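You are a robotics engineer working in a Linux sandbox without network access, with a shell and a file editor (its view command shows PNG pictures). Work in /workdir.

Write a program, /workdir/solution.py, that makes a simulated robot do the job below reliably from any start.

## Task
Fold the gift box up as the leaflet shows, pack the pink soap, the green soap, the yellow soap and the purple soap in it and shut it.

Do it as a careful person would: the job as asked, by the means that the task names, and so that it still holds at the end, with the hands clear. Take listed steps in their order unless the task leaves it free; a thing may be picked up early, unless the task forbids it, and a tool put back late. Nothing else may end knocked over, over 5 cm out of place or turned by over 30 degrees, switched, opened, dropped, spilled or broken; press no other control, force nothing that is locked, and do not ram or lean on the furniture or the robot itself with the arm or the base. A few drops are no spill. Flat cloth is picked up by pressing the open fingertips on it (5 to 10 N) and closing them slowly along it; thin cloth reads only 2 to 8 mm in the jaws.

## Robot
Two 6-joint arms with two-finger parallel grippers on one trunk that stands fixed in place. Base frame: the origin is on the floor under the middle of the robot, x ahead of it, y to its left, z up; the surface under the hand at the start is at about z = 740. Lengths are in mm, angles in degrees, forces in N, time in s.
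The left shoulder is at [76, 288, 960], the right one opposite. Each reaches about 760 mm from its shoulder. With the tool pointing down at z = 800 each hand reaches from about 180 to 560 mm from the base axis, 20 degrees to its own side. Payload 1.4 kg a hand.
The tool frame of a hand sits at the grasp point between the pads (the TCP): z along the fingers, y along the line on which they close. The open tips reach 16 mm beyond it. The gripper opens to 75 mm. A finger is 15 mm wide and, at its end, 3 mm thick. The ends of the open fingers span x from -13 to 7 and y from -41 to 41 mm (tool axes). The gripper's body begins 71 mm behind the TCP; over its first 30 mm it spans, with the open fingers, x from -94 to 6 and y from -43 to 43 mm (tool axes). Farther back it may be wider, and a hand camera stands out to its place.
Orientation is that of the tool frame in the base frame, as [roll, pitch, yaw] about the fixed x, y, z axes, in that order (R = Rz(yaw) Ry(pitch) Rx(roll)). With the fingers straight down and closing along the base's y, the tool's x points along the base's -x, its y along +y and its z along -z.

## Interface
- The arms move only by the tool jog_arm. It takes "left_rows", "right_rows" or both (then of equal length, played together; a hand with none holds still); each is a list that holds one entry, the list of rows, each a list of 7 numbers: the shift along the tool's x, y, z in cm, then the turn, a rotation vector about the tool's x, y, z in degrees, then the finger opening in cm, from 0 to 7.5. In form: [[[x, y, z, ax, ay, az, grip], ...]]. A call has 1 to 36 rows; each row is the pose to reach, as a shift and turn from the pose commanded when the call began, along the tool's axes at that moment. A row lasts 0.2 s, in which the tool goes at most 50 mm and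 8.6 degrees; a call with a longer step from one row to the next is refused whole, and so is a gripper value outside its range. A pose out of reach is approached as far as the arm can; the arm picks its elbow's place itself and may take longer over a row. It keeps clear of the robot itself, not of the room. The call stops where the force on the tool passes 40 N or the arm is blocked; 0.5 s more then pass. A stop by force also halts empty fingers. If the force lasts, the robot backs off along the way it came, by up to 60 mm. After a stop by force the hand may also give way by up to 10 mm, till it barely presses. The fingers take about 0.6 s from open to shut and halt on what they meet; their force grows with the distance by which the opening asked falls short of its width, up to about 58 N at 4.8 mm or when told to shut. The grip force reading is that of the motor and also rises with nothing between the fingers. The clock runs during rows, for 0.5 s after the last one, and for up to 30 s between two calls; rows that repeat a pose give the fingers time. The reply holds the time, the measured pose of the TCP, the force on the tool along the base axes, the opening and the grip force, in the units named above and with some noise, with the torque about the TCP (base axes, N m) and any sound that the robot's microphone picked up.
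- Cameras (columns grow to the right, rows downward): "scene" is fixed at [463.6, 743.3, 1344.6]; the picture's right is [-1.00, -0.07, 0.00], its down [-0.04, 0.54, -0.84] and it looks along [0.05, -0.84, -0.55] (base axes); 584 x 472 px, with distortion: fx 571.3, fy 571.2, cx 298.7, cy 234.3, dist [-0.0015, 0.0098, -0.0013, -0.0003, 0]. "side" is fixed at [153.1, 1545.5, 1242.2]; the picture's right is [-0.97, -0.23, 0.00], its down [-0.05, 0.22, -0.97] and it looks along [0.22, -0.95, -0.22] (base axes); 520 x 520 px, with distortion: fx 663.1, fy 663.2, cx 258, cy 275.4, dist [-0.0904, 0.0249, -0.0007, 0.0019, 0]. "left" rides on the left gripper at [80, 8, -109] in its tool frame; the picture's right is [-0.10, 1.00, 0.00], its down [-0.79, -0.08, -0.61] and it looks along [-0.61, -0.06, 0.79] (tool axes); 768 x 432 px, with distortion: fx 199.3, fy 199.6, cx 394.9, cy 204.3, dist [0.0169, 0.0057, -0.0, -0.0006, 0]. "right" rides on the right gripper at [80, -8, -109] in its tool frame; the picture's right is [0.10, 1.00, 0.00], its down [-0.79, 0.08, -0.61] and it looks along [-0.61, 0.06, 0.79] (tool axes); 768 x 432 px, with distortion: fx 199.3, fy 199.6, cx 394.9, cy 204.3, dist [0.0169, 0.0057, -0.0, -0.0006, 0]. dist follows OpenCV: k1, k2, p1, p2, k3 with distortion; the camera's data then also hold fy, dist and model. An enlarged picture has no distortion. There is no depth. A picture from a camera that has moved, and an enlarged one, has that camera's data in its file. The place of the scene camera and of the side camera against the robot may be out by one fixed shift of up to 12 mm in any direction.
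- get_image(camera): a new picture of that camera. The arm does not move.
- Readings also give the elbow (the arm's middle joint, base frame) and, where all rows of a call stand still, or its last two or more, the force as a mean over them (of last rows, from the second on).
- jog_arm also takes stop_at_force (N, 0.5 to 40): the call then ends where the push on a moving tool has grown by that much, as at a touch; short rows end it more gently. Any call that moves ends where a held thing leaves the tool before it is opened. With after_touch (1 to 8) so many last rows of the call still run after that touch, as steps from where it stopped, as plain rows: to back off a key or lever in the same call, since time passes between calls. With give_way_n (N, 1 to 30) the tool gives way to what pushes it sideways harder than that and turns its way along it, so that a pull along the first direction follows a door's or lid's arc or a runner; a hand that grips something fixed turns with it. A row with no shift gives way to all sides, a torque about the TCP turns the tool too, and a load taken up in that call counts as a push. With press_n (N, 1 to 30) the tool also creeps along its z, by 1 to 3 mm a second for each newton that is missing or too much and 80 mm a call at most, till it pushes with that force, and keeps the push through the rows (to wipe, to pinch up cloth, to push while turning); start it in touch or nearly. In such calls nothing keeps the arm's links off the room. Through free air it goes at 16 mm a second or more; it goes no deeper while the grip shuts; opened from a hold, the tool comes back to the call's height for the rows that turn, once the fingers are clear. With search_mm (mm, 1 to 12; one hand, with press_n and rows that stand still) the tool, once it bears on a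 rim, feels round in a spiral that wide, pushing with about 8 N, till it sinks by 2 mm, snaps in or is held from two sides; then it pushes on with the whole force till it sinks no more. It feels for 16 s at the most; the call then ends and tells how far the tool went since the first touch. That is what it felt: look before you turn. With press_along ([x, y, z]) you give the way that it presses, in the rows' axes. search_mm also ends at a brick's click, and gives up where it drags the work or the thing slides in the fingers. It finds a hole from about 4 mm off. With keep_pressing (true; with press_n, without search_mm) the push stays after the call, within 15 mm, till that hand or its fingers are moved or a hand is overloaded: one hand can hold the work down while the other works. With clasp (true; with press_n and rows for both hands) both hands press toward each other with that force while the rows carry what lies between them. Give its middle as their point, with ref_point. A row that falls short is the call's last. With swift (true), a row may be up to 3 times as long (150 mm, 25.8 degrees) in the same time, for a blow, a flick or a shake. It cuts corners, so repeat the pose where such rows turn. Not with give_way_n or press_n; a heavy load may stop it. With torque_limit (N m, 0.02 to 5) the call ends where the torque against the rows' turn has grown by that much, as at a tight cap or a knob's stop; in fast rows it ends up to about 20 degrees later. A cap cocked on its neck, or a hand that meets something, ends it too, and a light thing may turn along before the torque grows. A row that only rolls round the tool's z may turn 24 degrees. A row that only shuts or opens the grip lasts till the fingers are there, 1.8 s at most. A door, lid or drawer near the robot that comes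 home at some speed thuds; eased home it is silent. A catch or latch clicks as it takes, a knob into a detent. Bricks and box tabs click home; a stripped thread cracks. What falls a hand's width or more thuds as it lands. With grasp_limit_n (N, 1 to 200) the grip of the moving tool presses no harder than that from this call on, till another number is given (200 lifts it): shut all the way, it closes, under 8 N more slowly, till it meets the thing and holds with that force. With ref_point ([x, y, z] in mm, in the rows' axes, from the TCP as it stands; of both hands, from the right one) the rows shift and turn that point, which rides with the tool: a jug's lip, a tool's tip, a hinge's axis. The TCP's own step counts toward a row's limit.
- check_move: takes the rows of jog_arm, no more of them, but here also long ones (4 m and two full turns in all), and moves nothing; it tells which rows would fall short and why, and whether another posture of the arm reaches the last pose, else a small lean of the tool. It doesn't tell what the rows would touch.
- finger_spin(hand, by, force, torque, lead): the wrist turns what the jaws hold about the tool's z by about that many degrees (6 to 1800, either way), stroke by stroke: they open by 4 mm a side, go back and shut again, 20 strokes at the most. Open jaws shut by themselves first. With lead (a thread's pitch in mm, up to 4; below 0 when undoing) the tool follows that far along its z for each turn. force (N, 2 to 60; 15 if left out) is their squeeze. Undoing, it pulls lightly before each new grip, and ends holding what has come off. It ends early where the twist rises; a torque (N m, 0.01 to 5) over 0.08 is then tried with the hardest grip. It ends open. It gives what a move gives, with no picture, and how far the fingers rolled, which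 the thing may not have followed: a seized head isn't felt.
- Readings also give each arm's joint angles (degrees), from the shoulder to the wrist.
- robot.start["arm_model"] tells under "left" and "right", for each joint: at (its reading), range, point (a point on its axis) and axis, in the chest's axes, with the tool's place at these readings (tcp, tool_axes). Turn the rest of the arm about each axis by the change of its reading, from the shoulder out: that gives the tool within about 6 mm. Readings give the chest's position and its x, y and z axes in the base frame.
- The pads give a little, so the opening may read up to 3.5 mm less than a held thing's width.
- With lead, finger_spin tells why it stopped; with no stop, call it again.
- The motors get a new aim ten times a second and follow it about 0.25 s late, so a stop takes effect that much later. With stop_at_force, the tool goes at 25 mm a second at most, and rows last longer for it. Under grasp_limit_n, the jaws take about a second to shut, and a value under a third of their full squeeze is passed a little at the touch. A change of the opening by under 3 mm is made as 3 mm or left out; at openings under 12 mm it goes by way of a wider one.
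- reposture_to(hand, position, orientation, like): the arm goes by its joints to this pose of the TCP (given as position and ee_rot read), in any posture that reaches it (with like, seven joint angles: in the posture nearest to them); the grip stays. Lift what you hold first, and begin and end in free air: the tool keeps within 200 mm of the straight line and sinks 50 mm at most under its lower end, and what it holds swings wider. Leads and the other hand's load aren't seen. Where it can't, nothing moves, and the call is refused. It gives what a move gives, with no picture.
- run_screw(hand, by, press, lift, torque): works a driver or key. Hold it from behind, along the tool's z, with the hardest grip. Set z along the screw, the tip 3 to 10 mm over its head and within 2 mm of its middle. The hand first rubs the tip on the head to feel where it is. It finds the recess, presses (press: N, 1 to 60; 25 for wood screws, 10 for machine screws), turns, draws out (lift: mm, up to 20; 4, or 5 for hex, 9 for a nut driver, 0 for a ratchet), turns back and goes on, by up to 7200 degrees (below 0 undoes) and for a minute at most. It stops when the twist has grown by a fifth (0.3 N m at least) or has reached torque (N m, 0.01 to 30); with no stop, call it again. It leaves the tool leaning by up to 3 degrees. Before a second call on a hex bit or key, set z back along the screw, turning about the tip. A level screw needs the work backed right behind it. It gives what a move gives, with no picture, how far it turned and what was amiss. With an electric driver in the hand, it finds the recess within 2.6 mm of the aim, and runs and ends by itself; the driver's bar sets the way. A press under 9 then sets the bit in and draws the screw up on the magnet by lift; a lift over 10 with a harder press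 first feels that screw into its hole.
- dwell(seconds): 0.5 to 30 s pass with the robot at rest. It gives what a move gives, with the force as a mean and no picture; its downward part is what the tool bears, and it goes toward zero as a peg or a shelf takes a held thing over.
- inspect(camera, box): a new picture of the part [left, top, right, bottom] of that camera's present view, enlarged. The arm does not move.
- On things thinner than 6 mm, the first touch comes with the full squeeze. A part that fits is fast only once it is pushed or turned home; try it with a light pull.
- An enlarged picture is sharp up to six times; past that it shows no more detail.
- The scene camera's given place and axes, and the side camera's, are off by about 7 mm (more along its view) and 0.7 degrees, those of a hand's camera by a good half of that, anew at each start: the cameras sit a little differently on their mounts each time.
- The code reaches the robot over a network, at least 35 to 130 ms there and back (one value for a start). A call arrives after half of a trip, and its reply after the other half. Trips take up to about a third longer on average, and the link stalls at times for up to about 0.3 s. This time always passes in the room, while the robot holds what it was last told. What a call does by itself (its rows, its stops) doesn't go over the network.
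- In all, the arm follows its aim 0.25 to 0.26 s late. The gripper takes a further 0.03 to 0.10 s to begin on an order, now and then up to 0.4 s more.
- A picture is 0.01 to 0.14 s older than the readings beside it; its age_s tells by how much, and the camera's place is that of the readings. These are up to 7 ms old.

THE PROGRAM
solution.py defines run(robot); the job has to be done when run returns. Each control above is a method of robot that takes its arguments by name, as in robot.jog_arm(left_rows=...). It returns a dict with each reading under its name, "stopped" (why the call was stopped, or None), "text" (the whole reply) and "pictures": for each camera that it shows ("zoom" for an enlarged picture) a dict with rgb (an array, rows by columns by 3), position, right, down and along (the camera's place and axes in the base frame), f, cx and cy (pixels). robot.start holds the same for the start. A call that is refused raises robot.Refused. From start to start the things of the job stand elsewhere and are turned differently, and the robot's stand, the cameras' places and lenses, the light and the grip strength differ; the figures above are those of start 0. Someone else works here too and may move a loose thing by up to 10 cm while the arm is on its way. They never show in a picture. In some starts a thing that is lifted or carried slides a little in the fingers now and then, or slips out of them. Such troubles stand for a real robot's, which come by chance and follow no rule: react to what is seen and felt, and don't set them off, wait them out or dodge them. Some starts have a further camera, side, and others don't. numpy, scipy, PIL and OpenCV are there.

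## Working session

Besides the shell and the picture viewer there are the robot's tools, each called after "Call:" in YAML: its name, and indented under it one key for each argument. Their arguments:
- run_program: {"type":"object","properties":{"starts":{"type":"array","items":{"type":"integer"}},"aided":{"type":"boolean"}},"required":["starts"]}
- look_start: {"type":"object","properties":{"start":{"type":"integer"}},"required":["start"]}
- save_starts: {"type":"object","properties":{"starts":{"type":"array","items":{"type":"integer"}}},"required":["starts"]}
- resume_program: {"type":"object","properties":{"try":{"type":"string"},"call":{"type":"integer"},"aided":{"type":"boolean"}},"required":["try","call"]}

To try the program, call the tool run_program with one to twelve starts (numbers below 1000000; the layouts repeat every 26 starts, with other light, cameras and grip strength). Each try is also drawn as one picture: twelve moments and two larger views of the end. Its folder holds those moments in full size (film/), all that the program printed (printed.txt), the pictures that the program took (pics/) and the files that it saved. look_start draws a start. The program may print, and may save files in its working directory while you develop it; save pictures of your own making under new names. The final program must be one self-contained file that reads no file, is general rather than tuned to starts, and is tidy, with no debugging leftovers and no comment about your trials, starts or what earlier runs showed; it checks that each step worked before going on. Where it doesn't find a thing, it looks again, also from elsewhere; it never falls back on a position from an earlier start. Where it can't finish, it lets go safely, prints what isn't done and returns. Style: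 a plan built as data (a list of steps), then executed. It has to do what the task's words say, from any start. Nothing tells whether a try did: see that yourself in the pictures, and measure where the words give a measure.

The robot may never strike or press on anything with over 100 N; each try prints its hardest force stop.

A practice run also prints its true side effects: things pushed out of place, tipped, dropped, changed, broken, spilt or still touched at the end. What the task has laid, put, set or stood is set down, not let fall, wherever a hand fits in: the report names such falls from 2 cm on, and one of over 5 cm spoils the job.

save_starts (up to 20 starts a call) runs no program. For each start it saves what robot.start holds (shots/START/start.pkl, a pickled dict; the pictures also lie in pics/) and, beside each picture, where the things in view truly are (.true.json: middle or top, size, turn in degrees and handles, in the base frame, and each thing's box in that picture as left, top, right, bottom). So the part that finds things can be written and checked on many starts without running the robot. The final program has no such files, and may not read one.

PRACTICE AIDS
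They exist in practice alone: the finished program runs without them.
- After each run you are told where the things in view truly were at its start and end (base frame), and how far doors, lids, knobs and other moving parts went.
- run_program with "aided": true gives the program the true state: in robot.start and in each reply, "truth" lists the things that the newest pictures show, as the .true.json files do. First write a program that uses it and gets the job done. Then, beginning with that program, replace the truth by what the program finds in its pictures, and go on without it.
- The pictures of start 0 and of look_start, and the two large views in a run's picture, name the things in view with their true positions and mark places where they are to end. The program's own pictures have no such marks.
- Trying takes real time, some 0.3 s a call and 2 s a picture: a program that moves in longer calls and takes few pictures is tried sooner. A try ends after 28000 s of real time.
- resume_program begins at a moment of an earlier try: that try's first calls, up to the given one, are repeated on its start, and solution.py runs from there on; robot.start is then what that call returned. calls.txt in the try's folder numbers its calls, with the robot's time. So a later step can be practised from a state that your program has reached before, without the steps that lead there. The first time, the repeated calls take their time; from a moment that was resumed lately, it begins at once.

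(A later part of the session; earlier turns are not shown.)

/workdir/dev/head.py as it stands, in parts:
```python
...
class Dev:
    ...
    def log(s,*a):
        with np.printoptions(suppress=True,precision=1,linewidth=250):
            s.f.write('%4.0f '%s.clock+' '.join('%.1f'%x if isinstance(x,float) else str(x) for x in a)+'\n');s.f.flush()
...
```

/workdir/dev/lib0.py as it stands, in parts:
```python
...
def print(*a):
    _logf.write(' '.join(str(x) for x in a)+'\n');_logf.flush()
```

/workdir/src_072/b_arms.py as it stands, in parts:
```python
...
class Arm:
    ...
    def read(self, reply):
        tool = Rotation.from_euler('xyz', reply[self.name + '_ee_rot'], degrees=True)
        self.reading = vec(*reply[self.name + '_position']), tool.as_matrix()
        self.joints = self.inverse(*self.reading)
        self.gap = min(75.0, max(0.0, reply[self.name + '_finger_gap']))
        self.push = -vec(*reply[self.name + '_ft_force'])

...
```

```bash
cd /workdir; grep -n -m1 "== raise the front" runs/073_start111/log.txt; sed -n '/== raise the front/,$p' runs/073_start111/log.txt | cut -c1-210 | head -90
```

```text
128: 560 == raise the front wall [435.4 243.9 -20.4] real 868 MB 231
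 560 == raise the front wall [435.4 243.9 -20.4] real 868 MB 231
 564   way right [-45, 90, 0] cost 2.2 rating [12.]
 564   way left ['left side', 6, -30, True] cost 2.2 rating [12.]
 572   look [128, 129, 130] 800 0.91 [] [434.8 244.5 -20.4]  err [4.8 5.5 0.6] 
 573     settled right 0 [-0.9  0.2  0.1]
 574     settled left 0 [-1.3 -0.6  0.9]
 585     under r lag [-1 2 1] F [-1 3 2] g 0.0 tip [-44 -151 13] z [-0 37 -44] inner=5 fe+=81 top=6 front=10 fe-=80 s-=88  box -3 -0 -1
 592     up r lag [0 -8 -5] F [0 6 -2] g 0.0 tip [-45 -43 88] z [0 30 -49] inner=11 fe+=92 top=13 front=91 fe-=90 s-=88  box -3 -0 -1
 607   look [131, 132, 133] 1121 0.84 [14] [437.1 248.7 -19.7] front=46 top=2 inner=4 err [5.1 5.7 0.3] fe-:80
 607 MARK 3 front=46 top=2 inner=4 s+=76 s-=77 fe+=81 fe-=84 be+=82 be-=88
 607   route to [ 437.1  168.7 -119.7] holds 1 suits 1.0 of 32 refused 0
 607 == slide to [ 437.  169. -120.] [437.1 248.7 -19.7] real 956 MB 233
 607   way left ['left side', 0, 0, True] cost -0.0 rating [12.]
 613   look [134, 135, 136] 813 0.83 [] [436.9 248.3 -19.7]  err [4.9 5.3 0.3] inner:1
 614     settled left 0 [-1.   0.   0.5]
 629   look [137, 138, 139] 862 0.88 [] [ 438.9  167.8 -119.9]  err [6.9 4.8 1.1] 
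 629 == roll the front wall over the ears [ 438.9  167.8 -119.9] real 998 MB 233
 634   way left [-25, 270, 30] cost 4.2 rating [12.]
 634   way right ['right side', 6, 0, False] cost 3.0 rating [9.8]
 644   look [140, 141, 142] 740 0.89 [] [ 438.5  167.4 -119.8]  err [6.5 4.4 1.2] 
 645     settled left 0 [ 0.2 -0.7 -0. ]
 649     settled right 2 [-0.3  0.  -1.9]
 660     90 90.7 69.8 27.5 tab -5.1 44.8 l lag [3 3 -0] F [1 2 -8] g 60.2 tip [-28 -55 41] z [28 21 -45] fe+=94 s+=87 fe-=105 s-=87  box 2 -2 -1
 663     curled 90.4 67.8 81.8 tab -30.0 8.7 l lag [1 -1 -8] F [3 0 -4] g 22.7 tip [-27 -50 31] z [28 5 -50] fe+=92 s+=87 fe-=92 s-=88  box 2 -2 -1
 665     shut 90.1 67.1 112.7 tab -55.2 2.1 l lag [1 -2 -14] F [1 -2 -4] g 8.4 tip [-26 -56 38] z [30 1 -49] fe+=90 s+=88 fe-=90 s-=88 tilt 1 box 3 -2 -1
 668     rocked 6 90.5 70.4 109.7 tab -55.3 1.7 l lag [-1 -2 -0] F [0 1 -16] g 9.5 tip [-24 -58 28] z [29 -5 -49] fe+=90 s+=88 fe-=90 s-=88  box 3 -2 -1
 669     rocked 9 90.5 74.3 105.9 tab -55.2 1.3 l lag [-1 -2 -0] F [-1 2 -16] g 10.1 tip [-24 -58 28] z [29 -7 -49] fe+=90 s+=88 fe-=90 s-=88  box 3 -2 -1
 670     rocked 12 90.5 75.5 104.8 tab -55.3 1.1 l lag [0 -3 -0] F [-3 4 -16] g 10.9 tip [-25 -58 28] z [29 -10 -49] fe+=90 s+=88 fe-=90 s-=88  box 2 -1 -1
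 673     opened 89.8 70.2 108.4 tab -54.0 1.8 l lag [-2 6 -6] F [2 -2 -1] g 28.0 tip [-23 -66 34] z [29 -12 -48] fe+=90 s+=88 fe-=90 s-=89 tilt 1 box 2 -3 -1
 677     shut 90.3 63.3 116.4 tab -55.3 2.5 l lag [-0 -1 -9] F [-1 0 -3] g 8.4 tip [-25 -57 33] z [29 0 -49] fe+=90 s+=88 fe-=90 s-=88  box 3 -2 -1
 680     rocked 6 90.5 63.6 116.1 tab -55.2 2.5 l lag [1 -2 -2] F [-3 3 -18] g 9.5 tip [-26 -57 30] z [28 -5 -50] fe+=90 s+=88 fe-=90 s-=88  box 2 -1 -1
 681     rocked 9 90.5 63.5 116.2 tab -55.2 2.5 l lag [2 -4 -2] F [-2 4 -20] g 10.1 tip [-27 -56 30] z [28 -7 -50] fe+=90 s+=88 fe-=90 s-=88  box 1 -1 -2
 682     rocked 12 90.5 63.3 116.4 tab -55.3 2.5 l lag [4 -5 -2] F [-6 7 -20] g 10.9 tip [-29 -55 30] z [27 -9 -50] fe+=90 s+=88 fe-=90 s-=88  box 0 1 -3
 685     opened 87.5 55.6 90.2 tab -28.4 13.4 l lag [-2 -7 -6] F [-3 4 -2] g 27.7 tip [-23 -54 34] z [29 -9 -48] fe+=89 s+=87 fe-=89 s-=87  box 1 -3 -1
 689     shut 90.5 60.8 118.7 tab -55.2 2.8 l lag [-2 -1 -9] F [-2 -0 -4] g 8.4 tip [-23 -57 33] z [29 0 -49] fe+=90 s+=88 fe-=90 s-=88  box 1 -3 -1
 692     rocked 6 90.5 61.2 118.4 tab -55.3 2.7 l lag [1 -3 -2] F [-3 5 -18] g 9.2 tip [-26 -57 30] z [28 -5 -50] fe+=90 s+=88 fe-=90 s-=88  box 0 -2 -2
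 693     rocked 9 90.5 61.0 118.5 tab -55.2 2.7 l lag [2 -4 -2] F [-4 5 -19] g 9.8 tip [-27 -56 30] z [28 -7 -50] fe+=90 s+=88 fe-=90 s-=88  box -0 -1 -3
 694     rocked 12 90.5 60.7 118.9 tab -55.3 2.8 l lag [3 -5 -2] F [-5 6 -20] g 10.9 tip [-28 -55 30] z [27 -10 -50] fe+=90 s+=88 fe-=90 s-=88  box -1 0 -3
 697     opened 87.6 54.2 91.3 tab -28.2 13.7 l lag [0 -8 -6] F [2 -3 -2] g 28.3 tip [-25 -52 34] z [29 -9 -49] fe+=89 s+=87 fe-=89 s-=87  box 0 -2 -2
 701     shut 90.5 58.9 120.4 tab -55.2 3.0 l lag [-2 -2 -8] F [-2 -0 -3] g 8.4 tip [-23 -57 32] z [29 0 -49] fe+=90 s+=88 fe-=90 s-=88  box 0 -2 -2
 703     rocked 6 90.5 60.0 119.5 tab -55.3 2.8 l lag [-0 -2 -2] F [-5 4 -19] g 9.5 tip [-25 -58 30] z [28 -5 -50] fe+=90 s+=88 fe-=90 s-=88  box 0 -2 -2
 705     rocked 9 90.5 59.9 119.5 tab -55.2 2.9 l lag [2 -4 -2] F [-6 6 -21] g 10.1 tip [-27 -56 30] z [27 -7 -50] fe+=90 s+=88 fe-=90 s-=88  box -2 -0 -3
 706     rocked 12 90.5 59.7 119.8 tab -55.3 2.9 l lag [4 -5 -2] F [-5 7 -20] g 10.6 tip [-29 -55 30] z [27 -10 -50] fe+=90 s+=88 fe-=90 s-=88  box -3 1 -4
 709     opened 87.9 53.7 93.2 tab -29.2 12.8 l lag [-2 -6 -7] F [3 -5 -1] g 28.0 tip [-23 -55 35] z [29 -10 -48] fe+=89 s+=86 fe-=89 s-=87  box -1 -3 -2
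 713     shut 90.5 59.2 120.2 tab -55.2 2.9 l lag [-2 -1 -9] F [-1 -1 -3] g 8.4 tip [-23 -57 33] z [29 0 -49] fe+=90 s+=88 fe-=90 s-=88  box -1 -3 -2
 715     rocked 6 90.5 60.2 119.3 tab -55.3 2.8 l lag [-0 -1 -2] F [-4 4 -18] g 9.5 tip [-25 -58 30] z [28 -5 -50] fe+=90 s+=88 fe-=90 s-=88  box -2 -3 -2
 717     rocked 9 90.5 60.1 119.3 tab -55.2 2.8 l lag [1 -3 -2] F [-5 7 -20] g 9.8 tip [-26 -57 30] z [28 -7 -50] fe+=90 s+=88 fe-=90 s-=88  box -2 -2 -3
 718     rocked 12 90.5 59.9 119.5 tab -55.2 2.9 l lag [3 -5 -2] F [-6 5 -21] g 10.9 tip [-28 -56 30] z [27 -10 -50] fe+=90 s+=88 fe-=90 s-=88  box -3 0 -4
 721     opened 87.8 53.0 92.3 tab -28.2 13.8 l lag [-0 -7 -6] F [-4 3 -4] g 28.3 tip [-25 -54 34] z [29 -9 -48] fe+=89 s+=86 fe-=89 s-=86  box -2 -3 -2
 725     shut 90.5 58.6 120.6 tab -55.1 3.0 l lag [-3 -0 -8] F [-0 -2 -5] g 8.4 tip [-22 -58 32] z [29 0 -49] fe+=90 s+=88 fe-=90 s-=88  box -2 -3 -2
 728     rocked 6 90.5 59.9 119.6 tab -55.3 2.9 l lag [-0 -2 -2] F [-5 5 -19] g 9.2 tip [-25 -58 30] z [28 -5 -50] fe+=90 s+=88 fe-=90 s-=88  box -2 -3 -2
 729     rocked 9 90.5 59.9 119.6 tab -55.3 2.9 l lag [2 -3 -2] F [-5 6 -20] g 10.1 tip [-27 -57 30] z [27 -8 -50] fe+=90 s+=88 fe-=90 s-=88  box -3 -1 -3
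 730     rocked 12 90.5 59.7 119.7 tab -55.2 2.9 l lag [3 -5 -2] F [-4 6 -20] g 10.9 tip [-28 -55 30] z [27 -10 -50] fe+=90 s+=88 fe-=90 s-=88  box -4 -0 -4
 733     opened 88.0 53.3 93.9 tab -29.4 12.7 l lag [-1 -6 -6] F [-0 -1 -3] g 27.7 tip [-24 -55 34] z [29 -9 -48] fe+=89 s+=86 fe-=89 s-=86  box -3 -4 -2
 735     out 52.4 40.4 69.7 tab -42.9 61.3 l lag [-1 -2 -2] F [1 -1 1] g 27.7 tip [-24 -56 75] z [29 0 -49] fe+=84 s+=86 fe-=81 s-=82  box -3 -4 -2
 748   look [143, 144, 145] 873 0.88 [67] [ 443.8  177.6 -121.2] front=51 top=44 inner=65 err [6.8 5.6 0.8] inner:69 fe+:82
 748   route to [ 423.8  177.6 -121.2] holds 1 suits 1.0 of 122 refused 0
 748 == slide to [ 424.  178. -121.] [ 443.8  177.6 -121.2] real 1320 MB 250
 748   way right ['right side', 0, 0, True] cost -0.0 rating [12.]
 758   look [146, 147, 148] 652 0.89 [] [ 443.9  176.8 -121.2]  err [6.9 4.8 0.8] top:40 inner:69 fe+:82
 760     settled right 1 [0.3 0.1 1.5]
 770   look [149, 150, 151] 632 0.90 [] [ 427.   177.8 -121.6]  err [7.  4.8 0.4] top:40 inner:68 fe+:81 be+:82
 770 == roll the front wall over the ears [ 427.   177.8 -121.6] real 1351 MB 250
 776   way left [-25, 270, 30] cost 4.2 rating [12.]
 776   way right ['right side', 6, 0, False] cost 3.0 rating [9.4]
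 786   look [152, 153, 154] 586 0.90 [] [ 426.   177.6 -121.6]  err [6.  4.6 0.4] fe+:81
 787     settled left 0 [-0.1 -0.9  0.1]
 788     settled right 0 [-0.3  0.5  1.7]
 799     90 90.5 35.2 63.3 tab -7.8 47.2 l lag [5 -8 -3] F [1 4 -0] g 42.0 tip [-30 -37 49] z [28 22 -45] fe+=90 s+=88 fe-=94 s-=81  box 5 4 -3
 803     curled 88.8 34.0 106.9 tab -26.6 17.1 l lag [6 -9 -11] F [-1 3 -5] g 25.2 tip [-31 -42 34] z [29 7 -49] fe+=90 s+=88 fe-=89 s-=84  box 5 4 -2
 806     shut 90.6 57.7 121.3 tab -55.0 3.1 l lag [1 -6 -12] F [1 -2 -1] g 8.4 tip [-26 -53 36] z [29 1 -49] fe+=90 s+=88 fe-=90 s-=88  box 4 2 -1
 809     rocked 6 90.5 63.8 115.9 tab -55.2 2.4 l lag [-0 -1 -1] F [-3 4 -18] g 9.5 tip [-25 -58 29] z [29 -5 -49] fe+=90 s+=88 fe-=90 s-=88  box 4 2 -1
 810     rocked 9 90.5 63.9 115.8 tab -55.2 2.4 l lag [0 -2 -1] F [-5 6 -16] g 10.1 tip [-25 -58 29] z [28 -7 -49] fe+=90 s+=88 fe-=90 s-=88  box 4 2 -1
 811     rocked 12 90.5 63.5 116.2 tab -55.2 2.5 l lag [3 -4 -1] F [-3 6 -20] g 10.6 tip [-28 -56 29] z [28 -10 -49] fe+=90 s+=88 fe-=90 s-=88  box 3 4 -2
 814     opened 87.2 55.1 91.0 tab -28.7 13.5 l lag [0 -5 -3] F [-2 2 -2] g 28.3 tip [-25 -55 31] z [29 -10 -48] fe+=89 s+=87 fe-=89 s-=87  box 3 2 -1
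 818     shut 90.4 61.4 118.1 tab -55.2 2.7 l lag [0 -5 -9] F [0 -1 -3] g 8.7 tip [-25 -53 33] z [29 1 -49] fe+=90 s+=88 fe-=90 s-=88  box 3 2 -1
 820     rocked 6 90.5 61.9 117.7 tab -55.2 2.6 l lag [1 -2 -2] F [-3 2 -18] g 9.2 tip [-26 -57 30] z [28 -5 -50] fe+=90 s+=88 fe-=90 s-=88  box 2 3 -2
 821     rocked 9 90.5 61.7 117.9 tab -55.3 2.7 l lag [2 -4 -2] F [-4 5 -20] g 9.8 tip [-27 -56 30] z [27 -7 -50] fe+=90 s+=88 fe-=90 s-=88  box 1 3 -2
 823     rocked 12 90.5 61.1 118.4 tab -55.2 2.7 l lag [4 -6 -2] F [-4 6 -19] g 10.9 tip [-29 -55 30] z [27 -9 -50] fe+=90 s+=88 fe-=90 s-=88  box 0 5 -3
 825     opened 87.5 54.9 92.2 tab -29.3 12.8 l lag [-1 -6 -6] F [0 -1 -1] g 28.0 tip [-24 -55 34] z [29 -9 -49] fe+=89 s+=87 fe-=89 s-=87  box 1 1 -1
 829     shut 90.4 61.0 118.5 tab -55.2 2.8 l lag [-2 -4 -9] F [1 -2 -3] g 8.4 tip [-23 -54 33] z [29 1 -49] fe+=90 s+=88 fe-=90 s-=88  box 1 1 -1
 832     rocked 6 90.5 61.3 118.2 tab -55.2 2.7 l lag [1 -2 -2] F [-4 6 -20] g 9.2 tip [-26 -57 30] z [28 -5 -50] fe+=90 s+=88 fe-=90 s-=88  box 1 2 -2
 833     rocked 9 90.5 61.2 118.4 tab -55.3 2.7 l lag [2 -4 -2] F [-4 6 -19] g 9.8 tip [-27 -56 30] z [28 -7 -50] fe+=90 s+=88 fe-=90 s-=88  box 0 3 -2
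 834     rocked 12 90.5 60.8 118.7 tab -55.2 2.8 l lag [4 -5 -2] F [-4 6 -19] g 10.6 tip [-29 -55 30] z [27 -9 -50] fe+=90 s+=88 fe-=90 s-=88  box -1 4 -3
 837     opened 87.5 54.2 92.2 tab -28.9 13.3 l lag [0 -6 -5] F [-0 -0 -3] g 28.3 tip [-25 -54 33] z [29 -9 -49] fe+=89 s+=87 fe-=89 s-=87  box -1 1 -2
 841     shut 90.5 59.4 120.0 tab -55.2 2.9 l lag [-2 -4 -8] F [-1 -2 -2] g 8.4 tip [-23 -55 32] z [29 1 -49] fe+=90 s+=88 fe-=90 s-=88  box -0 -0 -1
 843     rocked 6 90.5 60.4 119.1 tab -55.2 2.8 l lag [0 -2 -2] F [-4 5 -18] g 9.5 tip [-25 -57 30] z [28 -5 -50] fe+=90 s+=88 fe-=90 s-=88  box -1 1 -2
 844     rocked 9 90.5 60.2 119.2 tab -55.2 2.8 l lag [2 -4 -2] F [-6 6 -19] g 9.8 tip [-27 -56 30] z [27 -7 -50] fe+=90 s+=88 fe-=90 s-=88  box -2 2 -3
 846     rocked 12 90.5 59.9 119.5 tab -55.2 2.9 l lag [3 -5 -2] F [-6 7 -20] g 10.9 tip [-28 -55 30] z [27 -10 -50] fe+=90 s+=88 fe-=90 s-=88  box -2 3 -3
 849     opened 87.8 54.5 93.4 tab -29.9 12.3 l lag [-0 -8 -6] F [4 -5 -1] g 27.7 tip [-25 -53 34] z [29 -9 -49] fe+=89 s+=87 fe-=89 s-=87  box -2 1 -2
```

```bash
cd /workdir && sed -n '/== shut the/,$p' runs/073_start106/log.txt | cut -c1-230 | head -70; for s in 127 109 110 105; do echo $s;  sed -n '/== shut the/,$p' runs/073_start$s/log.txt | cut -c1-230 | grep -v settled; done
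```

```text
1243 == shut the lid [ 443.1   36.7 -338.3] real 2087 MB 270
1249   way right [90, -10] cost 2.0 rating [12.]
1249   way left [90, 0] cost 0.0 rating [12.]
1259   look [395, 396, 397] 658 0.72 [] [ 443.7   36.2 -338.4]  err [-3.3  4.2 -0.4] fe+:90 fe-:90
1263     settled right 2 [3.1 1.1 6.6]
1264     settled left 0 [ 0.7 -0.5 -0.1]
1273     swung l lag [1 -3 5] F [2 -4 -7] g 61.7 tip [-1 31 65] z [1 -26 -51] back=89 be-=90 lid=65 flap=53 be+=90  box 1 -5 0
1277     push r lag [-4 -1 -6] F [-1 0 -1] g 0.0 tip [4 -58 97] z [10 40 -40] back=90 be-=90 w-=92 lid=73 flap=52 be+=90  box 1 -5 0
1278     push r lag [2 -8 -1] F [-1 1 -2] g 0.0 tip [-2 -46 85] z [9 40 -40] back=90 be-=90 lid=74 flap=52 be+=90  box 1 -5 0
1279     push r lag [6 -21 -6] F [9 -1 -1] g 0.0 tip [-6 -25 81] z [8 41 -39] back=90 be-=90 w-=92 lid=77 flap=52 be+=90  box 0 -8 -1
1280     push r lag [6 -24 -10] F [-1 -1 -1] g 0.0 tip [-6 -26 76] z [8 42 -38] back=90 be-=90 w-=92 lid=82 flap=52 be+=90  box 2 -15 -1
1281     push r lag [6 -26 -13] F [-4 0 0] g 0.0 tip [-6 -25 69] z [8 43 -37] back=90 be-=90 w-=92 lid=83 flap=50 be+=90  box 4 -28 -2
1283     out l lag [1 7 12] F [0 -0 -6] g 61.7 tip [-1 18 48] z [0 -14 -56] back=87 be-=89 w-=92 lid=87 flap=37 be+=89  box 4 -28 -2
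1289     home l lag [2 7 -1] F [1 -2 -10] g 61.5 tip [-2 17 53] z [-0 -2 -57] back=89 be-=90 w-=92 lid=87 flap=28 be+=90  box 4 -28 -2
1302   UNSURE [398, 399, 400] 658 0.80 [2] [ 460.7    2.7 -339.8] back=47 lid=57 flap=69 err [ 0.7 -3.3  0.2] 
1311   look [401, 402, 403] 717 0.81 [58] [ 442.5  -27.4 -312.3] back=51 lid=53 flap=52 err [-1.5  2.6  0.7] inner:92 fe-:90
1311 SETBACK there is no good place for the box
1325   look [404, 405, 406] 939 0.77 [94] [ 443.6  -29.3 -312.4] back=51 lid=52 flap=49 err [-0.4  0.7  0.6] 
1325 SETBACK there is no good place for the box
1325   look [407, 408, 409] 912 0.75 [94] [ 443.9  -29.8 -312.5] back=50 lid=52 flap=49 err [-0.1  0.2  0.5] 
1325 SETBACK there is no good place for the box
1325   look [410, 411, 412] 909 0.75 [77] [ 443.7  -29.6 -312.4] back=50 lid=52 flap=49 err [-0.3  0.4  0.6] 
1325 SETBACK there is no good place for the box
1325   look [413, 414, 415] 907 0.76 [75] [ 443.8  -29.6 -312.5] back=50 lid=52 flap=49 err [-0.2  0.4  0.5] 
1325 SETBACK there is no good place for the box
1325   look [416, 417, 418] 901 0.76 [80] [ 443.9  -29.6 -312.5] back=50 lid=53 flap=49 err [-0.1  0.4  0.5] 
1325 SETBACK there is no good place for the box
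1325   look [419, 420, 421] 904 0.77 [80] [ 443.9  -29.5 -312.5] back=50 lid=52 flap=49 err [-0.1  0.5  0.5] 
1325 STUCK it did not work to shut the lid Traceback (most recent call last):
  File "solution.py", line 2553, in run
    complete(work, *left[:2])
    ~~~~~~~~^^^^^^^^^^^^^^^^^
  File "solution.py", line 2543, in complete
    raise Stuck(f'it did not work to {step}')
<run_path>.Stuck: it did not work to shut the lid

127
1201 == shut the lid [479.8 -23.2  28.1] real 2034 MB 316
1207   way right [90, -20] cost 4.0 rating [12.]
1207   way left [90, -10] cost 5.0 rating [12.]
1219   look [431, 432, 433] 554 0.61 [] [477.8 -22.9  28.5]  err [-4.2 -2.9  0.5] top:92 inner:88 fe+:90 fe-:90
1233     swung l lag [0 -3 1] F [0 -2 -8] g 61.8 tip [-0 31 68] z [10 -26 -50] flap=52 lid=65 back=88 be+=90 be-=92  box 6 1 -0
1237     push r lag [0 1 -1] F [-3 3 -0] g 0.0 tip [-0 -61 93] z [19 38 -38] flap=60 lid=64 w-=91 back=90 be+=90 be-=92  box 6 1 -0
1238     push r lag [-0 0 -2] F [4 1 -2] g 0.0 tip [0 -55 86] z [20 38 -38] flap=80 lid=64 w-=91 back=89 be+=90 be-=92  box 6 1 -0
1239     push r lag [-1 -3 -4] F [-2 6 -1] g 0.0 tip [1 -45 79] z [20 38 -38] flap=113 lid=64 w-=91 back=90 be+=90 be-=92  box 6 1 -0
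1240     push r lag [1 -6 -1] F [-1 4 -0] g 0.0 tip [-1 -44 67] z [19 39 -38] flap=121 lid=69 back=90 be+=90 be-=92  box 6 1 -0
1241     push r lag [2 -8 1] F [-0 4 1] g 0.0 tip [-2 -44 55] z [19 39 -38] flap=127 lid=76 back=91 be+=90 be-=92  box 5 1 -0
1243     out l lag [1 -3 0] F [-1 -2 -12] g 61.5 tip [-1 27 60] z [10 -13 -55] flap=96 lid=79 w+=91 w-=91 back=89 be+=90 be-=92  box 5 1 -0
1249     home l lag [1 -4 -2] F [1 -1 -12] g 61.5 tip [-1 28 52] z [10 1 -56] flap=86 lid=94 w-=91 back=88 be+=89 be-=89 s-=90  box 5 1 -0
1262   look [434, 435, 436] 865 0.86 [264] [483.3 -25.7  28. ] back=87 lid=95 flap=87 err [ 1.3 -5.7 -0. ] 
109
1072 == shut the lid [438.6  34.2  21.2] real 1822 MB 289
1078   way right [90, 0] cost 0.0 rating [12.]
1078   way left [90, 0] cost 0.0 rating [12.]
1090   look [413, 414, 415] 526 0.76 [] [438.5  33.   21.2]  err [-0.5 -6.  -0.8] top:91 inner:88 fe+:90 fe-:90
1101     swung l lag [-2 -4 2] F [-2 2 -9] g 61.4 tip [2 33 68] z [0 -26 -51] be-=90 back=89 lid=64 flap=53 be+=90  box 3 5 1
1105     push r lag [-0 -1 -2] F [-2 0 0] g 0.0 tip [0 -58 92] z [0 41 -41] be-=90 back=90 w-=91 lid=63 flap=56 be+=90 w+=92  box 3 5 1
1106     push r lag [1 -1 -1] F [11 1 -2] g 0.0 tip [-1 -52 84] z [-0 41 -40] be-=90 back=90 lid=63 flap=79 be+=90  box 3 5 1
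1107     push r lag [-1 -3 -2] F [-2 4 -1] g 0.0 tip [1 -43 77] z [-0 41 -40] be-=90 back=90 lid=63 flap=110 be+=90  box 3 5 1
1108     push r lag [0 -5 1] F [10 2 0] g 0.0 tip [-0 -43 64] z [-0 41 -40] be-=90 back=90 lid=69 flap=118 be+=90  box 3 5 1
1109     push r lag [-0 -7 3] F [-6 4 0] g 0.0 tip [0 -43 53] z [-0 41 -40] be-=90 back=90 lid=76 flap=122 be+=90  box 3 5 1
1111     out l lag [-1 -4 1] F [-0 -3 -13] g 61.7 tip [1 29 59] z [-1 -12 -56] be-=90 back=89 w-=91 lid=79 flap=97 be+=90 w+=92  box 2 5 1
1117     home l lag [-1 -6 -1] F [1 -1 -12] g 61.7 tip [1 29 50] z [0 2 -57] be-=89 back=88 w-=91 lid=95 flap=85 be+=89 w+=92  box 2 5 1
1129   look [416, 417, 418] 649 0.70 [98] [439.6  33.7  21.3] back=87 lid=89 flap=86 err [ 0.6 -4.3 -0.7] 
110
1171 == shut the lid [428.1  56.   17.4] real 1947 MB 266
1178   way right [90, 0] cost 0.0 rating [12.]
1178   way left [90, 0] cost 0.0 rating [12.]
1188   look [370, 371, 372] 864 0.85 [] [429.   57.7  17.2]  err [-0.   3.7  0.2] top:91 fe+:90 fe-:90
1203     swung l lag [-2 -2 2] F [-2 1 -8] g 61.7 tip [2 30 67] z [1 -26 -51] be-=91 back=88 flap=52 lid=65 be+=89  box -2 -3 -0
1207     push r lag [1 0 -2] F [-3 1 -2] g 0.0 tip [-1 -59 93] z [0 41 -40] be-=91 back=89 flap=54 lid=64 w+=91 w-=90 be+=90  box -2 -3 -0
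1208     push r lag [2 1 1] F [-6 3 -0] g 0.0 tip [-2 -54 82] z [-0 41 -40] be-=91 back=90 flap=79 lid=65 be+=90  box -2 -3 -0
1209     push r lag [3 -3 0] F [-6 5 1] g 0.0 tip [-3 -42 75] z [-0 41 -41] be-=91 back=90 flap=118 lid=63 be+=90  box -2 -3 -0
1210     push r lag [3 -5 1] F [-0 3 0] g 0.0 tip [-3 -43 64] z [-0 40 -41] be-=91 back=90 flap=122 lid=69 be+=90  box -2 -3 -0
1212     push r lag [4 -8 5] F [-8 3 3] g 0.0 tip [-4 -43 51] z [-0 41 -40] be-=91 back=90 flap=126 lid=76 be+=90  box -2 -3 -0
1214     out l lag [-1 -2 1] F [1 -2 -10] g 61.7 tip [1 26 59] z [-0 -12 -56] be-=91 back=89 flap=97 lid=79 w+=91 w-=90 be+=90  box -2 -3 -0
1220     home l lag [-2 -3 -0] F [-0 -1 -9] g 61.7 tip [2 27 50] z [0 1 -57] be-=89 back=88 flap=86 lid=94 w+=91 w-=90 be+=89  box -2 -3 -0
1232   look [373, 374, 375] 989 0.81 [255] [428.9  56.8  17.4] back=88 lid=94 flap=86 err [0.9 2.8 0.4] 
105
1241 == shut the lid [392.5 104.9  15.5] real 2047 MB 273
1248   way right [90, 0] cost 0.0 rating [12.]
1248   way left [90, 0] cost 0.0 rating [12.]
1258   look [361, 362, 363] 428 0.74 [] [393.2 104.3  15.2]  err [-9.8 -0.7 -0.8] top:92 inner:87 fe+:90 fe-:90
1274     swung l lag [-0 -2 2] F [1 1 -8] g 62.0 tip [0 31 67] z [0 -26 -51] be-=90 back=89 lid=64 flap=52 be+=92  box 10 -2 1
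1278     push r lag [2 0 2] F [2 1 -2] g 0.0 tip [-2 -59 89] z [0 41 -40] be-=90 back=90 lid=63 flap=61 be+=92 w+=93  box 10 -2 1
1279     push r lag [2 1 4] F [9 5 -2] g 0.0 tip [-2 -54 79] z [-0 40 -41] be-=90 back=90 lid=64 flap=84 be+=92  box 10 -2 1
1280     push r lag [2 -4 2] F [-1 4 -1] g 0.0 tip [-2 -42 73] z [-0 41 -40] be-=90 back=90 lid=63 flap=116 be+=92  box 10 -2 1
1281     push r lag [2 -6 3] F [-7 2 1] g 0.0 tip [-2 -43 63] z [-0 41 -40] be-=90 back=90 lid=69 flap=120 be+=92  box 10 -2 1
1282     push r lag [3 -8 5] F [-9 3 2] g 0.0 tip [-3 -42 51] z [-0 41 -40] be-=90 back=90 lid=76 flap=124 be+=92  box 10 -2 1
1285     out l lag [1 -4 1] F [1 -2 -12] g 61.7 tip [-0 28 59] z [0 -12 -56] be-=89 w-=88 back=87 lid=81 flap=94 be+=92 w+=93  box 10 -2 1
1290     home l lag [-0 -4 -1] F [1 -1 -12] g 61.7 tip [0 27 51] z [0 1 -57] be-=89 w-=88 back=88 lid=94 flap=86 be+=89 w+=92  box 10 -2 1
1303   look [364, 365, 366] 777 0.84 [170] [393.3 103.9  15.4] back=87 lid=96 flap=86 err [-9.7 -1.1 -0.6] be+:89
```

```bash
cd /workdir && cat tmp/h.py; python3 tmp/h.py 073 106 1240 1290 lr lid flap 2>&1 | cut -c1-220; grep -n "TEXT\|SETBACK" runs/073_start106/log.txt | cut -c1-200 | head; grep settled runs/073_start106/log.txt | tail -22
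```

```text
"""h.py run start t0 t1 hand names"""
exec(open('/workdir/tmp/pre2.py').read())
SH={'front wall':'front','wall top':'top','inner wall':'inner','back wall':'back','right side':'s+','left side':'s-','right front ear':'fe+','left front ear':'fe-','right back ear':'be+','left back ear':'be-','right wing':'w+','left wing':'w-','lid':'lid','flap':'flap'}
d=glob.glob(f'/workdir/runs/{sys.argv[1]}_start{sys.argv[2]}')[0];t0,t1=map(float,sys.argv[3:5]);P=None
cal=[l for l in open(d+'/log.txt') if ' err [' in l and float(l.split()[0])<t0+1];off=np.array(cal[-1].split('err [')[1].split(']')[0].split(),float) if cal else ZERO
for h in hist(d):
    r=h['r']
    if not r.get('truth'): continue
    b=truebox(r['truth']);P=b.pose if b.pose is not None else P
    if t0<=r['clock']<=t1:
        o,B=placement(P+off);s='%.1f'%r['clock'];f=lambda v:'[%.0f %.0f %.0f]'%tuple(B.T@v)
        for c in sys.argv[5]:
            a=h['arms'][c=='r'];n=('left','right')[c=='r'];x=a['actual'];tip=x['point']+x['axes']@(TIP-x['at'])
            s+=f" {c} tip{f(tip-o)} z{f(x['axes'][:,2]*57)} lag{f(a['aim']['point']-x['point'])} F{f(-np.array(r[n+'_ft_force']))} g{r[n+'_finger_gap']:.0f}"
        tl=[t['tilt'] for t in r['truth'] if t['name']=='gift box']
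        print(s,'|',' '.join('%s=%.0f'%(SH[n],a) for n,a in b.angles.items() if SH[n] in sys.argv[6:]),P,tl[0] if tl and tl[0] else '','CLICK' if 'click' in r['text'] else '')
1240.9 l tip[-39 425 221] z[10 3 -56] lag[1 1 -4] F[1 0 -0] g75 r tip[45 24 11] z[14 23 -50] lag[-4 -2 -3] F[-2 -0 -0] g48 |  [447.  32.  22.]  
1242.9 l tip[-39 425 221] z[10 3 -56] lag[1 1 -4] F[1 0 0] g75 r tip[43 23 89] z[14 24 -50] lag[-2 -1 -4] F[-2 -1 1] g48 | lid=0 [447.  32.  22.]  
1248.6 l tip[-39 425 221] z[10 3 -56] lag[1 1 -4] F[-0 -0 0] g75 r tip[-262 -422 230] z[8 -6 -56] lag[0 -1 -0] F[0 -0 1] g75 | flap=56 lid=0 [447.  32.  22.]  
1253.4 l tip[-39 425 221] z[10 3 -56] lag[1 1 -4] F[-1 0 -0] g75 r tip[4 -57 82] z[10 40 -39] lag[-4 -1 -5] F[1 -0 -1] g0 |  [447.  32.  22.]  
1258.9 l tip[-2 200 52] z[-0 -49 -29] lag[2 1 1] F[0 -1 -1] g62 r tip[4 -57 82] z[10 40 -39] lag[-4 -1 -5] F[2 0 -1] g0 | lid=0 flap=56 [447.  32.  22.]  
1260.2 l tip[-2 200 52] z[-0 -49 -29] lag[2 1 1] F[0 1 0] g62 r tip[6 -59 80] z[11 40 -39] lag[-6 -0 -3] F[-8 1 2] g0 | lid=0 flap=56 [447.  32.  22.]  
1261.1 l tip[-2 200 52] z[-0 -49 -29] lag[2 1 1] F[0 0 -0] g62 r tip[-5 -59 76] z[9 40 -40] lag[5 0 1] F[-1 -1 1] g0 | lid=0 flap=56 [447.  32.  22.]  
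1262.1 l tip[-2 200 52] z[-0 -49 -29] lag[2 1 1] F[1 -1 -1] g62 r tip[-0 -59 73] z[10 40 -39] lag[1 0 4] F[2 0 1] g0 | lid=0 flap=56 [447.  32.  22.]  
1263.1 l tip[-2 200 52] z[-0 -49 -29] lag[2 1 1] F[1 1 -0] g62 r tip[4 -59 84] z[10 40 -40] lag[-3 0 -7] F[-2 0 1] g0 | lid=0 flap=56 [447.  32.  22.]  
1263.9 l tip[1 199 53] z[-0 -49 -29] lag[-0 1 0] F[1 0 -1] g62 r tip[4 -59 83] z[10 40 -40] lag[-3 0 -6] F[-0 -0 1] g0 | lid=0 flap=56 [447.  32.  22.]  
1265.9 l tip[2 199 53] z[-0 -49 -29] lag[-1 1 -0] F[1 -0 -1] g62 r tip[3 -58 55] z[10 39 -40] lag[-2 -1 -3] F[2 1 -13] g0 | lid=0 flap=56 [447.  32.  22.]  
1272.8 l tip[0 30 65] z[1 -26 -51] lag[1 -3 5] F[2 -4 -7] g62 r tip[4 -58 55] z[10 39 -40] lag[-2 -1 -3] F[2 1 -12] g0 | lid=65 flap=53 [446.  32.  22.]  
1275.8 l tip[-1 35 60] z[0 -25 -51] lag[3 -8 8] F[1 -0 -4] g62 r tip[5 -66 108] z[10 39 -40] lag[-3 -1 -5] F[-2 0 1] g0 | flap=52 lid=66 [446.  32.  22.]  
1277.0 l tip[-3 36 54] z[-0 -25 -51] lag[5 -9 14] F[0 1 -3] g62 r tip[5 -60 97] z[10 40 -40] lag[-4 -1 -6] F[-1 0 -1] g0 | flap=52 lid=73 [446.  32.  22.]  
1278.0 l tip[-4 36 53] z[-0 -25 -51] lag[5 -9 16] F[1 -1 -1] g62 r tip[-1 -48 85] z[9 40 -40] lag[2 -8 -1] F[-1 1 -2] g0 | flap=52 lid=74 [446.  32.  22.]  
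1279.2 l tip[-5 35 50] z[-0 -24 -52] lag[6 -5 18] F[-0 -2 -3] g62 r tip[-4 -24 81] z[7 41 -39] lag[6 -21 -6] F[9 -1 -1] g0 | lid=77 flap=52 [447.  29.  21.]  
1280.2 l tip[-5 35 47] z[0 -20 -54] lag[4 0 18] F[-0 -2 -1] g62 r tip[-5 -17 76] z[7 42 -38] lag[6 -24 -10] F[-1 -1 -1] g0 | lid=82 flap=52 [451.  23.  21.]  
1281.2 l tip[-6 37 48] z[1 -15 -55] lag[1 10 13] F[4 -6 -4] g62 r tip[-8 -3 69] z[6 43 -37] lag[6 -26 -13] F[-4 0 0] g0 | lid=83 flap=50 [458.  12.  20.]  
1283.3 l tip[-5 39 48] z[1 -14 -55] lag[0 7 12] F[0 -0 -6] g62 r tip[3 -78 92] z[9 40 -40] lag[-3 -2 -6] F[-4 -0 -0] g0 | lid=87 flap=37 [458.  12.  20.]  
1285.5 l tip[-6 38 53] z[-0 -2 -57] lag[1 7 -1] F[0 -2 -10] g62 r tip[3 -78 91] z[9 40 -40] lag[-3 -2 -5] F[1 -0 0] g0 | lid=87 flap=29 [458.  12.  20.]  
1289.1 l tip[-6 38 53] z[-0 -2 -57] lag[2 7 -1] F[1 -2 -10] g62 r tip[3 -78 91] z[9 40 -40] lag[-3 -2 -5] F[1 -1 -0] g0 | lid=87 flap=28 [458.  12.  20.]  
140: 647     TEXT stopped in row 3 (left hand): the force on the tool passed its limit at 40 N (the readings are from after the stop); the commanded pose is now the measured one
141: 647 SETBACK the arm stopped (stopped in row 3 (left hand): the force on the tool passed its limit at 40 N (the readings are from after the stop); the commanded pose is now the measured one)
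160: 730     TEXT heard: click, click
359:1311 SETBACK there is no good place for the box
361:1325 SETBACK there is no good place for the box
363:1325 SETBACK there is no good place for the box
365:1325 SETBACK there is no good place for the box
367:1325 SETBACK there is no good place for the box
369:1325 SETBACK there is no good place for the box
 835     settled left 0 [0.7 0.1 0.4]
 868     settled left 1 [-0.9  1.  -0.9]
 886     settled left 1 [0.3 0.2 0.4]
 904     settled left 0 [1.5 0.7 0.3]
 926     settled left 2 [ 0.2  0.5 -1. ]
 946     settled left 1 [0.8 0.8 0.2]
 966     settled left 0 [-0.5 -0.1  1.4]
 984     settled left 0 [ 1.4 -0.5  0.1]
1004     settled left 1 [-1.4  0.4 -0.3]
1039     settled right 0 [-0.5  0.5  0.1]
1065     settled right 2 [-2.1 -0.3 -4.7]
1067     settled left 1 [1.1 1.1 0.5]
1112     settled right 2 [-0.7 -1.  -0.4]
1124     settled right 2 [-0.7 -0.4  0.5]
1142     settled right 1 [ 0.3 -0.9  0.6]
1158     settled right 2 [0.5 0.7 2.7]
1184     settled right 2 [-0.7  0.2 -0.6]
1198     settled right 0 [-0.4 -1.   1.3]
1220     settled right 0 [-1.3 -0.4  1.1]
1237     settled right 2 [1.2 0.9 4.3]
1263     settled right 2 [3.1 1.1 6.6]
1264     settled left 0 [ 0.7 -0.5 -0.1]
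```

```bash
cd /workdir && cat > tmp/rolls.py <<'E'
import sys,re,glob
for d in sorted(sum([glob.glob(f'/workdir/runs/{r}_*') for r in sys.argv[1:]],[])):
    try: L=open(d+'/log.txt').read().split('\n')
    except: continue
    for i,l in enumerate(L):
        if '== roll the' in l:
            out=d.split('/')[-1].replace('_start','_');n=0
            for m in L[i+1:]:
                if '==' in m: break
                if ' way ' in m and 'side' not in m: out+=' '+re.sub(r'.*way (\w)\w+ (\[.*?\]).*',r'\1\2',m)
                g=re.search(r'(curled|shut|rocked \d+|opened|out) ([\d.]+) ([\d.]+) ([\d.]+) tab (\S+) (\S+) \w lag \[(.*?)\] F \[(.*?)\] g (\S+) tip \[(.*?)\] z \[(.*?)\]',m)
                if g:
                    k=g.group(1)
                    if k=='shut': n+=1
                    if n>2: continue
                    if k=='curled': out+=' cur%.0f/%.0f'%(float(g.group(3)),float(g.group(4)))
                    elif k=='shut': out+=' | S%.0f z%s y%s'%(float(g.group(3)),g.group(10).split()[2],g.group(10).split()[1])
                    elif k.startswith('rock'): out+=' R%.0f(%s,g%s)'%(float(g.group(3)),g.group(11).split()[1],g.group(9))
                    else: out+=' %s%.0f(%s,%s)'%(k[:2],float(g.group(3)),g.group(5),g.group(6))
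                if 'click' in m and n<=2: out+='*'
            print(out)
E
python3 tmp/rolls.py 066 067 068 069 070 073
```

```text
066_24 r[-25, 90, -20] cur82/80 | S62 z23 y-61 R68(-4,g9.6) R72(-6,g10.9) R77(-9,g12.2) op73(-54.1,1.5) | S72 z22 y-64 R78(-4,g9.9)* R80(-6,g11.2) op78(-54.1,1.0) ou78(-54.1,1.0)
066_26 r[0, 90, -10] cur87/76 | S64 z24 y-65 R71(-5,g9.9) R77(-8,g11.8)* R81(-11,g13.7) op74(-54.1,1.4) ou74(-54.1,1.4)
066_35 r[-25, 90, -20] cur82/77 | S62 z25 y-58 R70(-4,g9.9) R75(-8,g11.2)* R79(-10,g12.4) op77(-54.0,1.1) ou77(-54.0,1.1)
066_39 l[-25, 270, 20] cur97/60 | S71 z27 y-57* R79(-6,g10.1) op80(-54.1,0.7) ou80(-54.1,0.7)
066_39 l[-25, 270, 20] cur80/99 | S79 z31 y-56 R85(-5,g9.9) op84(-54.0,0.3) ou84(-54.0,0.3)
066_43 r[25, 90, -20] cur95/65 | S72 z26 y-58* R80(-5,g10.3) op80(-54.0,0.8) ou80(-54.0,0.8)
066_48 r[0, 90, -10] cur9/1
066_48 r[0, 90, -20] cur13/1
066_48 r[0, 90, -20]
066_48 r[0, 90, -20]
066_48 r[0, 90, -20]
066_48 r[0, 90, -20] cur15/1
067_27 r[25, 270, 0] cur93/62 | S64 z28 y-55 R74(-5,g9.9) R78(-8,g11.0)* R82(-10,g11.9) op78(-54.1,0.9) ou78(-54.1,1.0)
067_28 l[-25, 270, 30] cur82/50 | S69 z40 y-57 R77(-5,g9.6)* R82(-8,g10.0) op81(-54.1,0.7) ou81(-54.1,0.7)
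067_29 l[-25, 270, 20] cur87/69 | S67 z29 y-58 R76(-6,g10.2)* R80(-8,g11.2) op78(-54.1,1.0) ou78(-54.1,1.0)
067_30 r[25, 90, -20] cur94/64 | S72 z28 y-57 R79(-4,g9.9)* R83(-7,g10.9) op82(-54.1,0.5) ou82(-54.1,0.5)
067_32 l[-25, 270, 20] cur91/66 | S67 z29 y-57 R76(-5,g10.0)* R80(-9,g11.4) op78(-54.1,0.9) ou78(-54.1,0.9)
067_32 l[-25, 270, 20] cur78/100 | S69 z27 y-53 R78(-6,g10.0) op76(-54.0,1.2) ou76(-54.0,1.2)
067_48 r[25, 90, -10] cur93/64 | S67 z29 y-56 R76(-6,g9.9)* R80(-8,g11.2) op80(-54.0,0.7) ou80(-54.0,0.7)
068_33 l[-25, 270, 30] cur89/56 | S68 z40 y-55 R76(-5,g9.4)* R80(-7,g10.1) op79(-54.0,0.8) ou79(-54.0,0.8)
068_34 l[-25, 270, 30] cur87/61 | S64 z39 y-57 R73(-5,g9.5) R77(-7,g10.1)* R80(-10,g10.8) op78(-54.0,1.0) ou78(-54.0,1.0)
068_36 r[0, 90, -10] cur93/66 | S67 z26 y-58 R74(-5,g10.0)* R79(-8,g11.4) op78(-54.0,1.0) ou78(-54.0,1.0)
068_40 r[25, 90, -10] cur96/56 | S69 z31 y-56 R78(-6,g10.1)* R82(-8,g11.0) op81(-54.0,0.6) ou81(-54.0,0.6)
068_41 r[25, 90, 0] cur88/55 | S65 z36 y-57 R74(-6,g9.6) R79(-9,g10.5)* R83(-12,g11.4) op81(-54.0,0.7) ou81(-54.0,0.7)
068_45 r[0, 90, -10] cur94/62 | S69 z28 y-58 R77(-5,g10.1)* R81(-8,g10.8) op80(-54.0,0.7) ou80(-54.0,0.7)
069_46 r[0, 90, -10] cur88/70 | S68 z28 y-59 R74(-5,g9.8) R78(-8,g10.8)* R82(-10,g12.2) op80(-54.0,0.7) ou80(-54.0,0.7)
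069_47 r[0, 90, -10] cur92/65 | S66 z26 y-59 R73(-5,g9.8) R78(-8,g10.9)* R82(-11,g12.9) op81(-54.0,0.6) ou81(-54.0,0.6)
069_51 r[0, 90, 0] cur95/64 | S68 z27 y-55 R77(-6,g10.1)* R81(-8,g11.3) op81(-54.0,0.7) ou81(-54.0,0.7)
069_57 l[-25, 270, 20] cur91/65 | S67 z29 y-58 R76(-6,g10.1)* R81(-9,g11.3) op79(-54.0,0.8) ou79(-54.0,0.8)
069_64 r[-25, 270, 10] cur96/56 | S59 z30 y-59 R69(-6,g9.9) R73(-8,g10.8)* R79(-12,g12.1) op79(-54.0,0.8) ou79(-54.0,0.8)
069_65 l[-25, 270, 20] cur96/61 | S65 z29 y-57 R75(-6,g10.0)* R80(-8,g11.2) op79(-54.0,0.9) ou79(-54.0,0.9)
069_68 r[25, 90, -20] cur90/49 | S68 z37 y-55 R76(-5,g9.6)* R81(-8,g10.4) op80(-54.0,0.8) ou80(-54.0,0.8)
069_70 l[-25, 270, 30] cur88/56 | S68 z38 y-56 R75(-5,g9.6) R79(-7,g10.2)* R82(-9,g10.8) op80(-54.0,0.8) ou80(-54.0,0.8)
069_71 r[0, 90, -10] cur96/59 | S70 z28 y-57 R79(-6,g10.2)* R84(-9,g11.2) op83(-54.0,0.4) ou83(-54.0,0.4)
070_59 l[-25, 270, 30] cur88/58 | S68 z39 y-56 R75(-5,g9.6)* R79(-7,g10.2) op78(-54.1,1.0) ou78(-54.1,1.0)
070_75 r[0, 90, -10] cur96/62 | S66 z27 y-58 R75(-6,g10.2)* R80(-9,g11.5) op80(-54.0,0.8) ou80(-54.0,0.8)
070_83 l[0, 270, 20] cur91/60 | S68 z34 y-57 R78(-6,g10.1)* R82(-8,g10.7) op80(-54.0,0.7) ou80(-54.0,0.7)
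070_89 l[-25, 270, 30] cur86/53 | S63 z40 y-57 R69(-5,g9.3) R74(-7,g9.9) R78(-9,g10.6) op76(-54.0,1.2) | S76 z35 y-59 R78(-5,g9.6) R79(-7,g10.2)* R80(-9,g10.9) op78(-54.1,1.0) ou78(-54.1,1.0)
070_90 r[-25, 270, 0] cur92/68 | S64 z25 y-59 R74(-6,g10.2) R79(-9,g11.5)* R84(-12,g13.0) op79(-54.0,0.9) ou79(-54.0,0.9)
070_91 l[-25, 270, 20] cur93/64 | S69 z29 y-58 R78(-6,g10.0)* R82(-8,g11.2) op81(-54.0,0.7) ou81(-54.0,0.7)
073_105 r[0, 90, 20] cur95/59 | S72 z31 y-55* R81(-5,g9.9) op80(-54.0,0.7) ou80(-54.0,0.7)
073_106 r[-25, 90, -20] cur86/71
073_106 r[0, 90, -10] cur36/106 | S60 z31 y-56 R70(-6,g10.1) R74(-9,g11.1)* R80(-12,g12.2) op77(-54.0,1.1) ou77(-54.0,1.1)
073_109 r[-25, 90, -20] cur87/49 | S68 z38 y-59 R76(-5,g9.2)* R80(-8,g10.2) op78(-54.1,0.9) ou78(-54.1,0.9)
073_110 r[-25, 90, -20] cur93/68 | S70 z26 y-59 R77(-5,g10.1)* R82(-8,g11.5) op80(-54.0,0.7) ou80(-54.0,0.7)
073_111 l[-25, 270, 30] cur68/82 | S67 z38 y-56 R70(-5,g9.5) R74(-7,g10.1) R76(-10,g10.9) op70(-54.0,1.8) | S63 z33 y-57 R64(-5,g9.5) R64(-7,g10.1) R63(-9,g10.9) op56(-28.4,13.4)
073_111 l[-25, 270, 30] cur34/107 | S58 z36 y-53 R64(-5,g9.5) R64(-7,g10.1) R64(-10,g10.6) op55(-28.7,13.5) | S61 z33 y-53 R62(-5,g9.2) R62(-7,g9.8) R61(-9,g10.9) op55(-29.3,12.8)
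073_111 l[-25, 270, 30] cur33/107 | S57 z38 y-51 R63(-5,g9.2) R64(-7,g9.8) R64(-9,g10.4) op53(-28.1,13.7) | S58 z32 y-53 R60(-4,g9.0) R60(-7,g9.8) R59(-9,g10.6) op52(-30.2,12.1)
073_111 l[-25, 270, 30] cur32/105 | S58 z37 y-52 R64(-5,g9.5) R64(-7,g10.1) R64(-9,g10.6) op56(-30.3,12.0) | S60 z33 y-53 R61(-5,g9.5) R61(-7,g10.1) R61(-10,g10.9) op56(-31.9,10.8)
073_111 l[-25, 270, 30] cur30/104 | S52 z37 y-50 R61(-5,g9.2) R61(-7,g10.1) R60(-10,g10.6) op52(-26.9,14.9) | S58 z32 y-54 R59(-5,g9.2) R59(-7,g10.1) R59(-10,g10.9) op52(-29.9,12.5)
073_127 r[0, 90, -10] cur93/67 | S67 z26 y-58 R76(-6,g10.1)* R80(-8,g11.3) op78(-54.1,0.9) ou78(-54.1,0.9)
073_127 r[0, 90, -10] cur79/100 | S68 z29 y-56 R76(-6,g10.1) op76(-54.1,1.1) ou76(-54.1,1.1)
```

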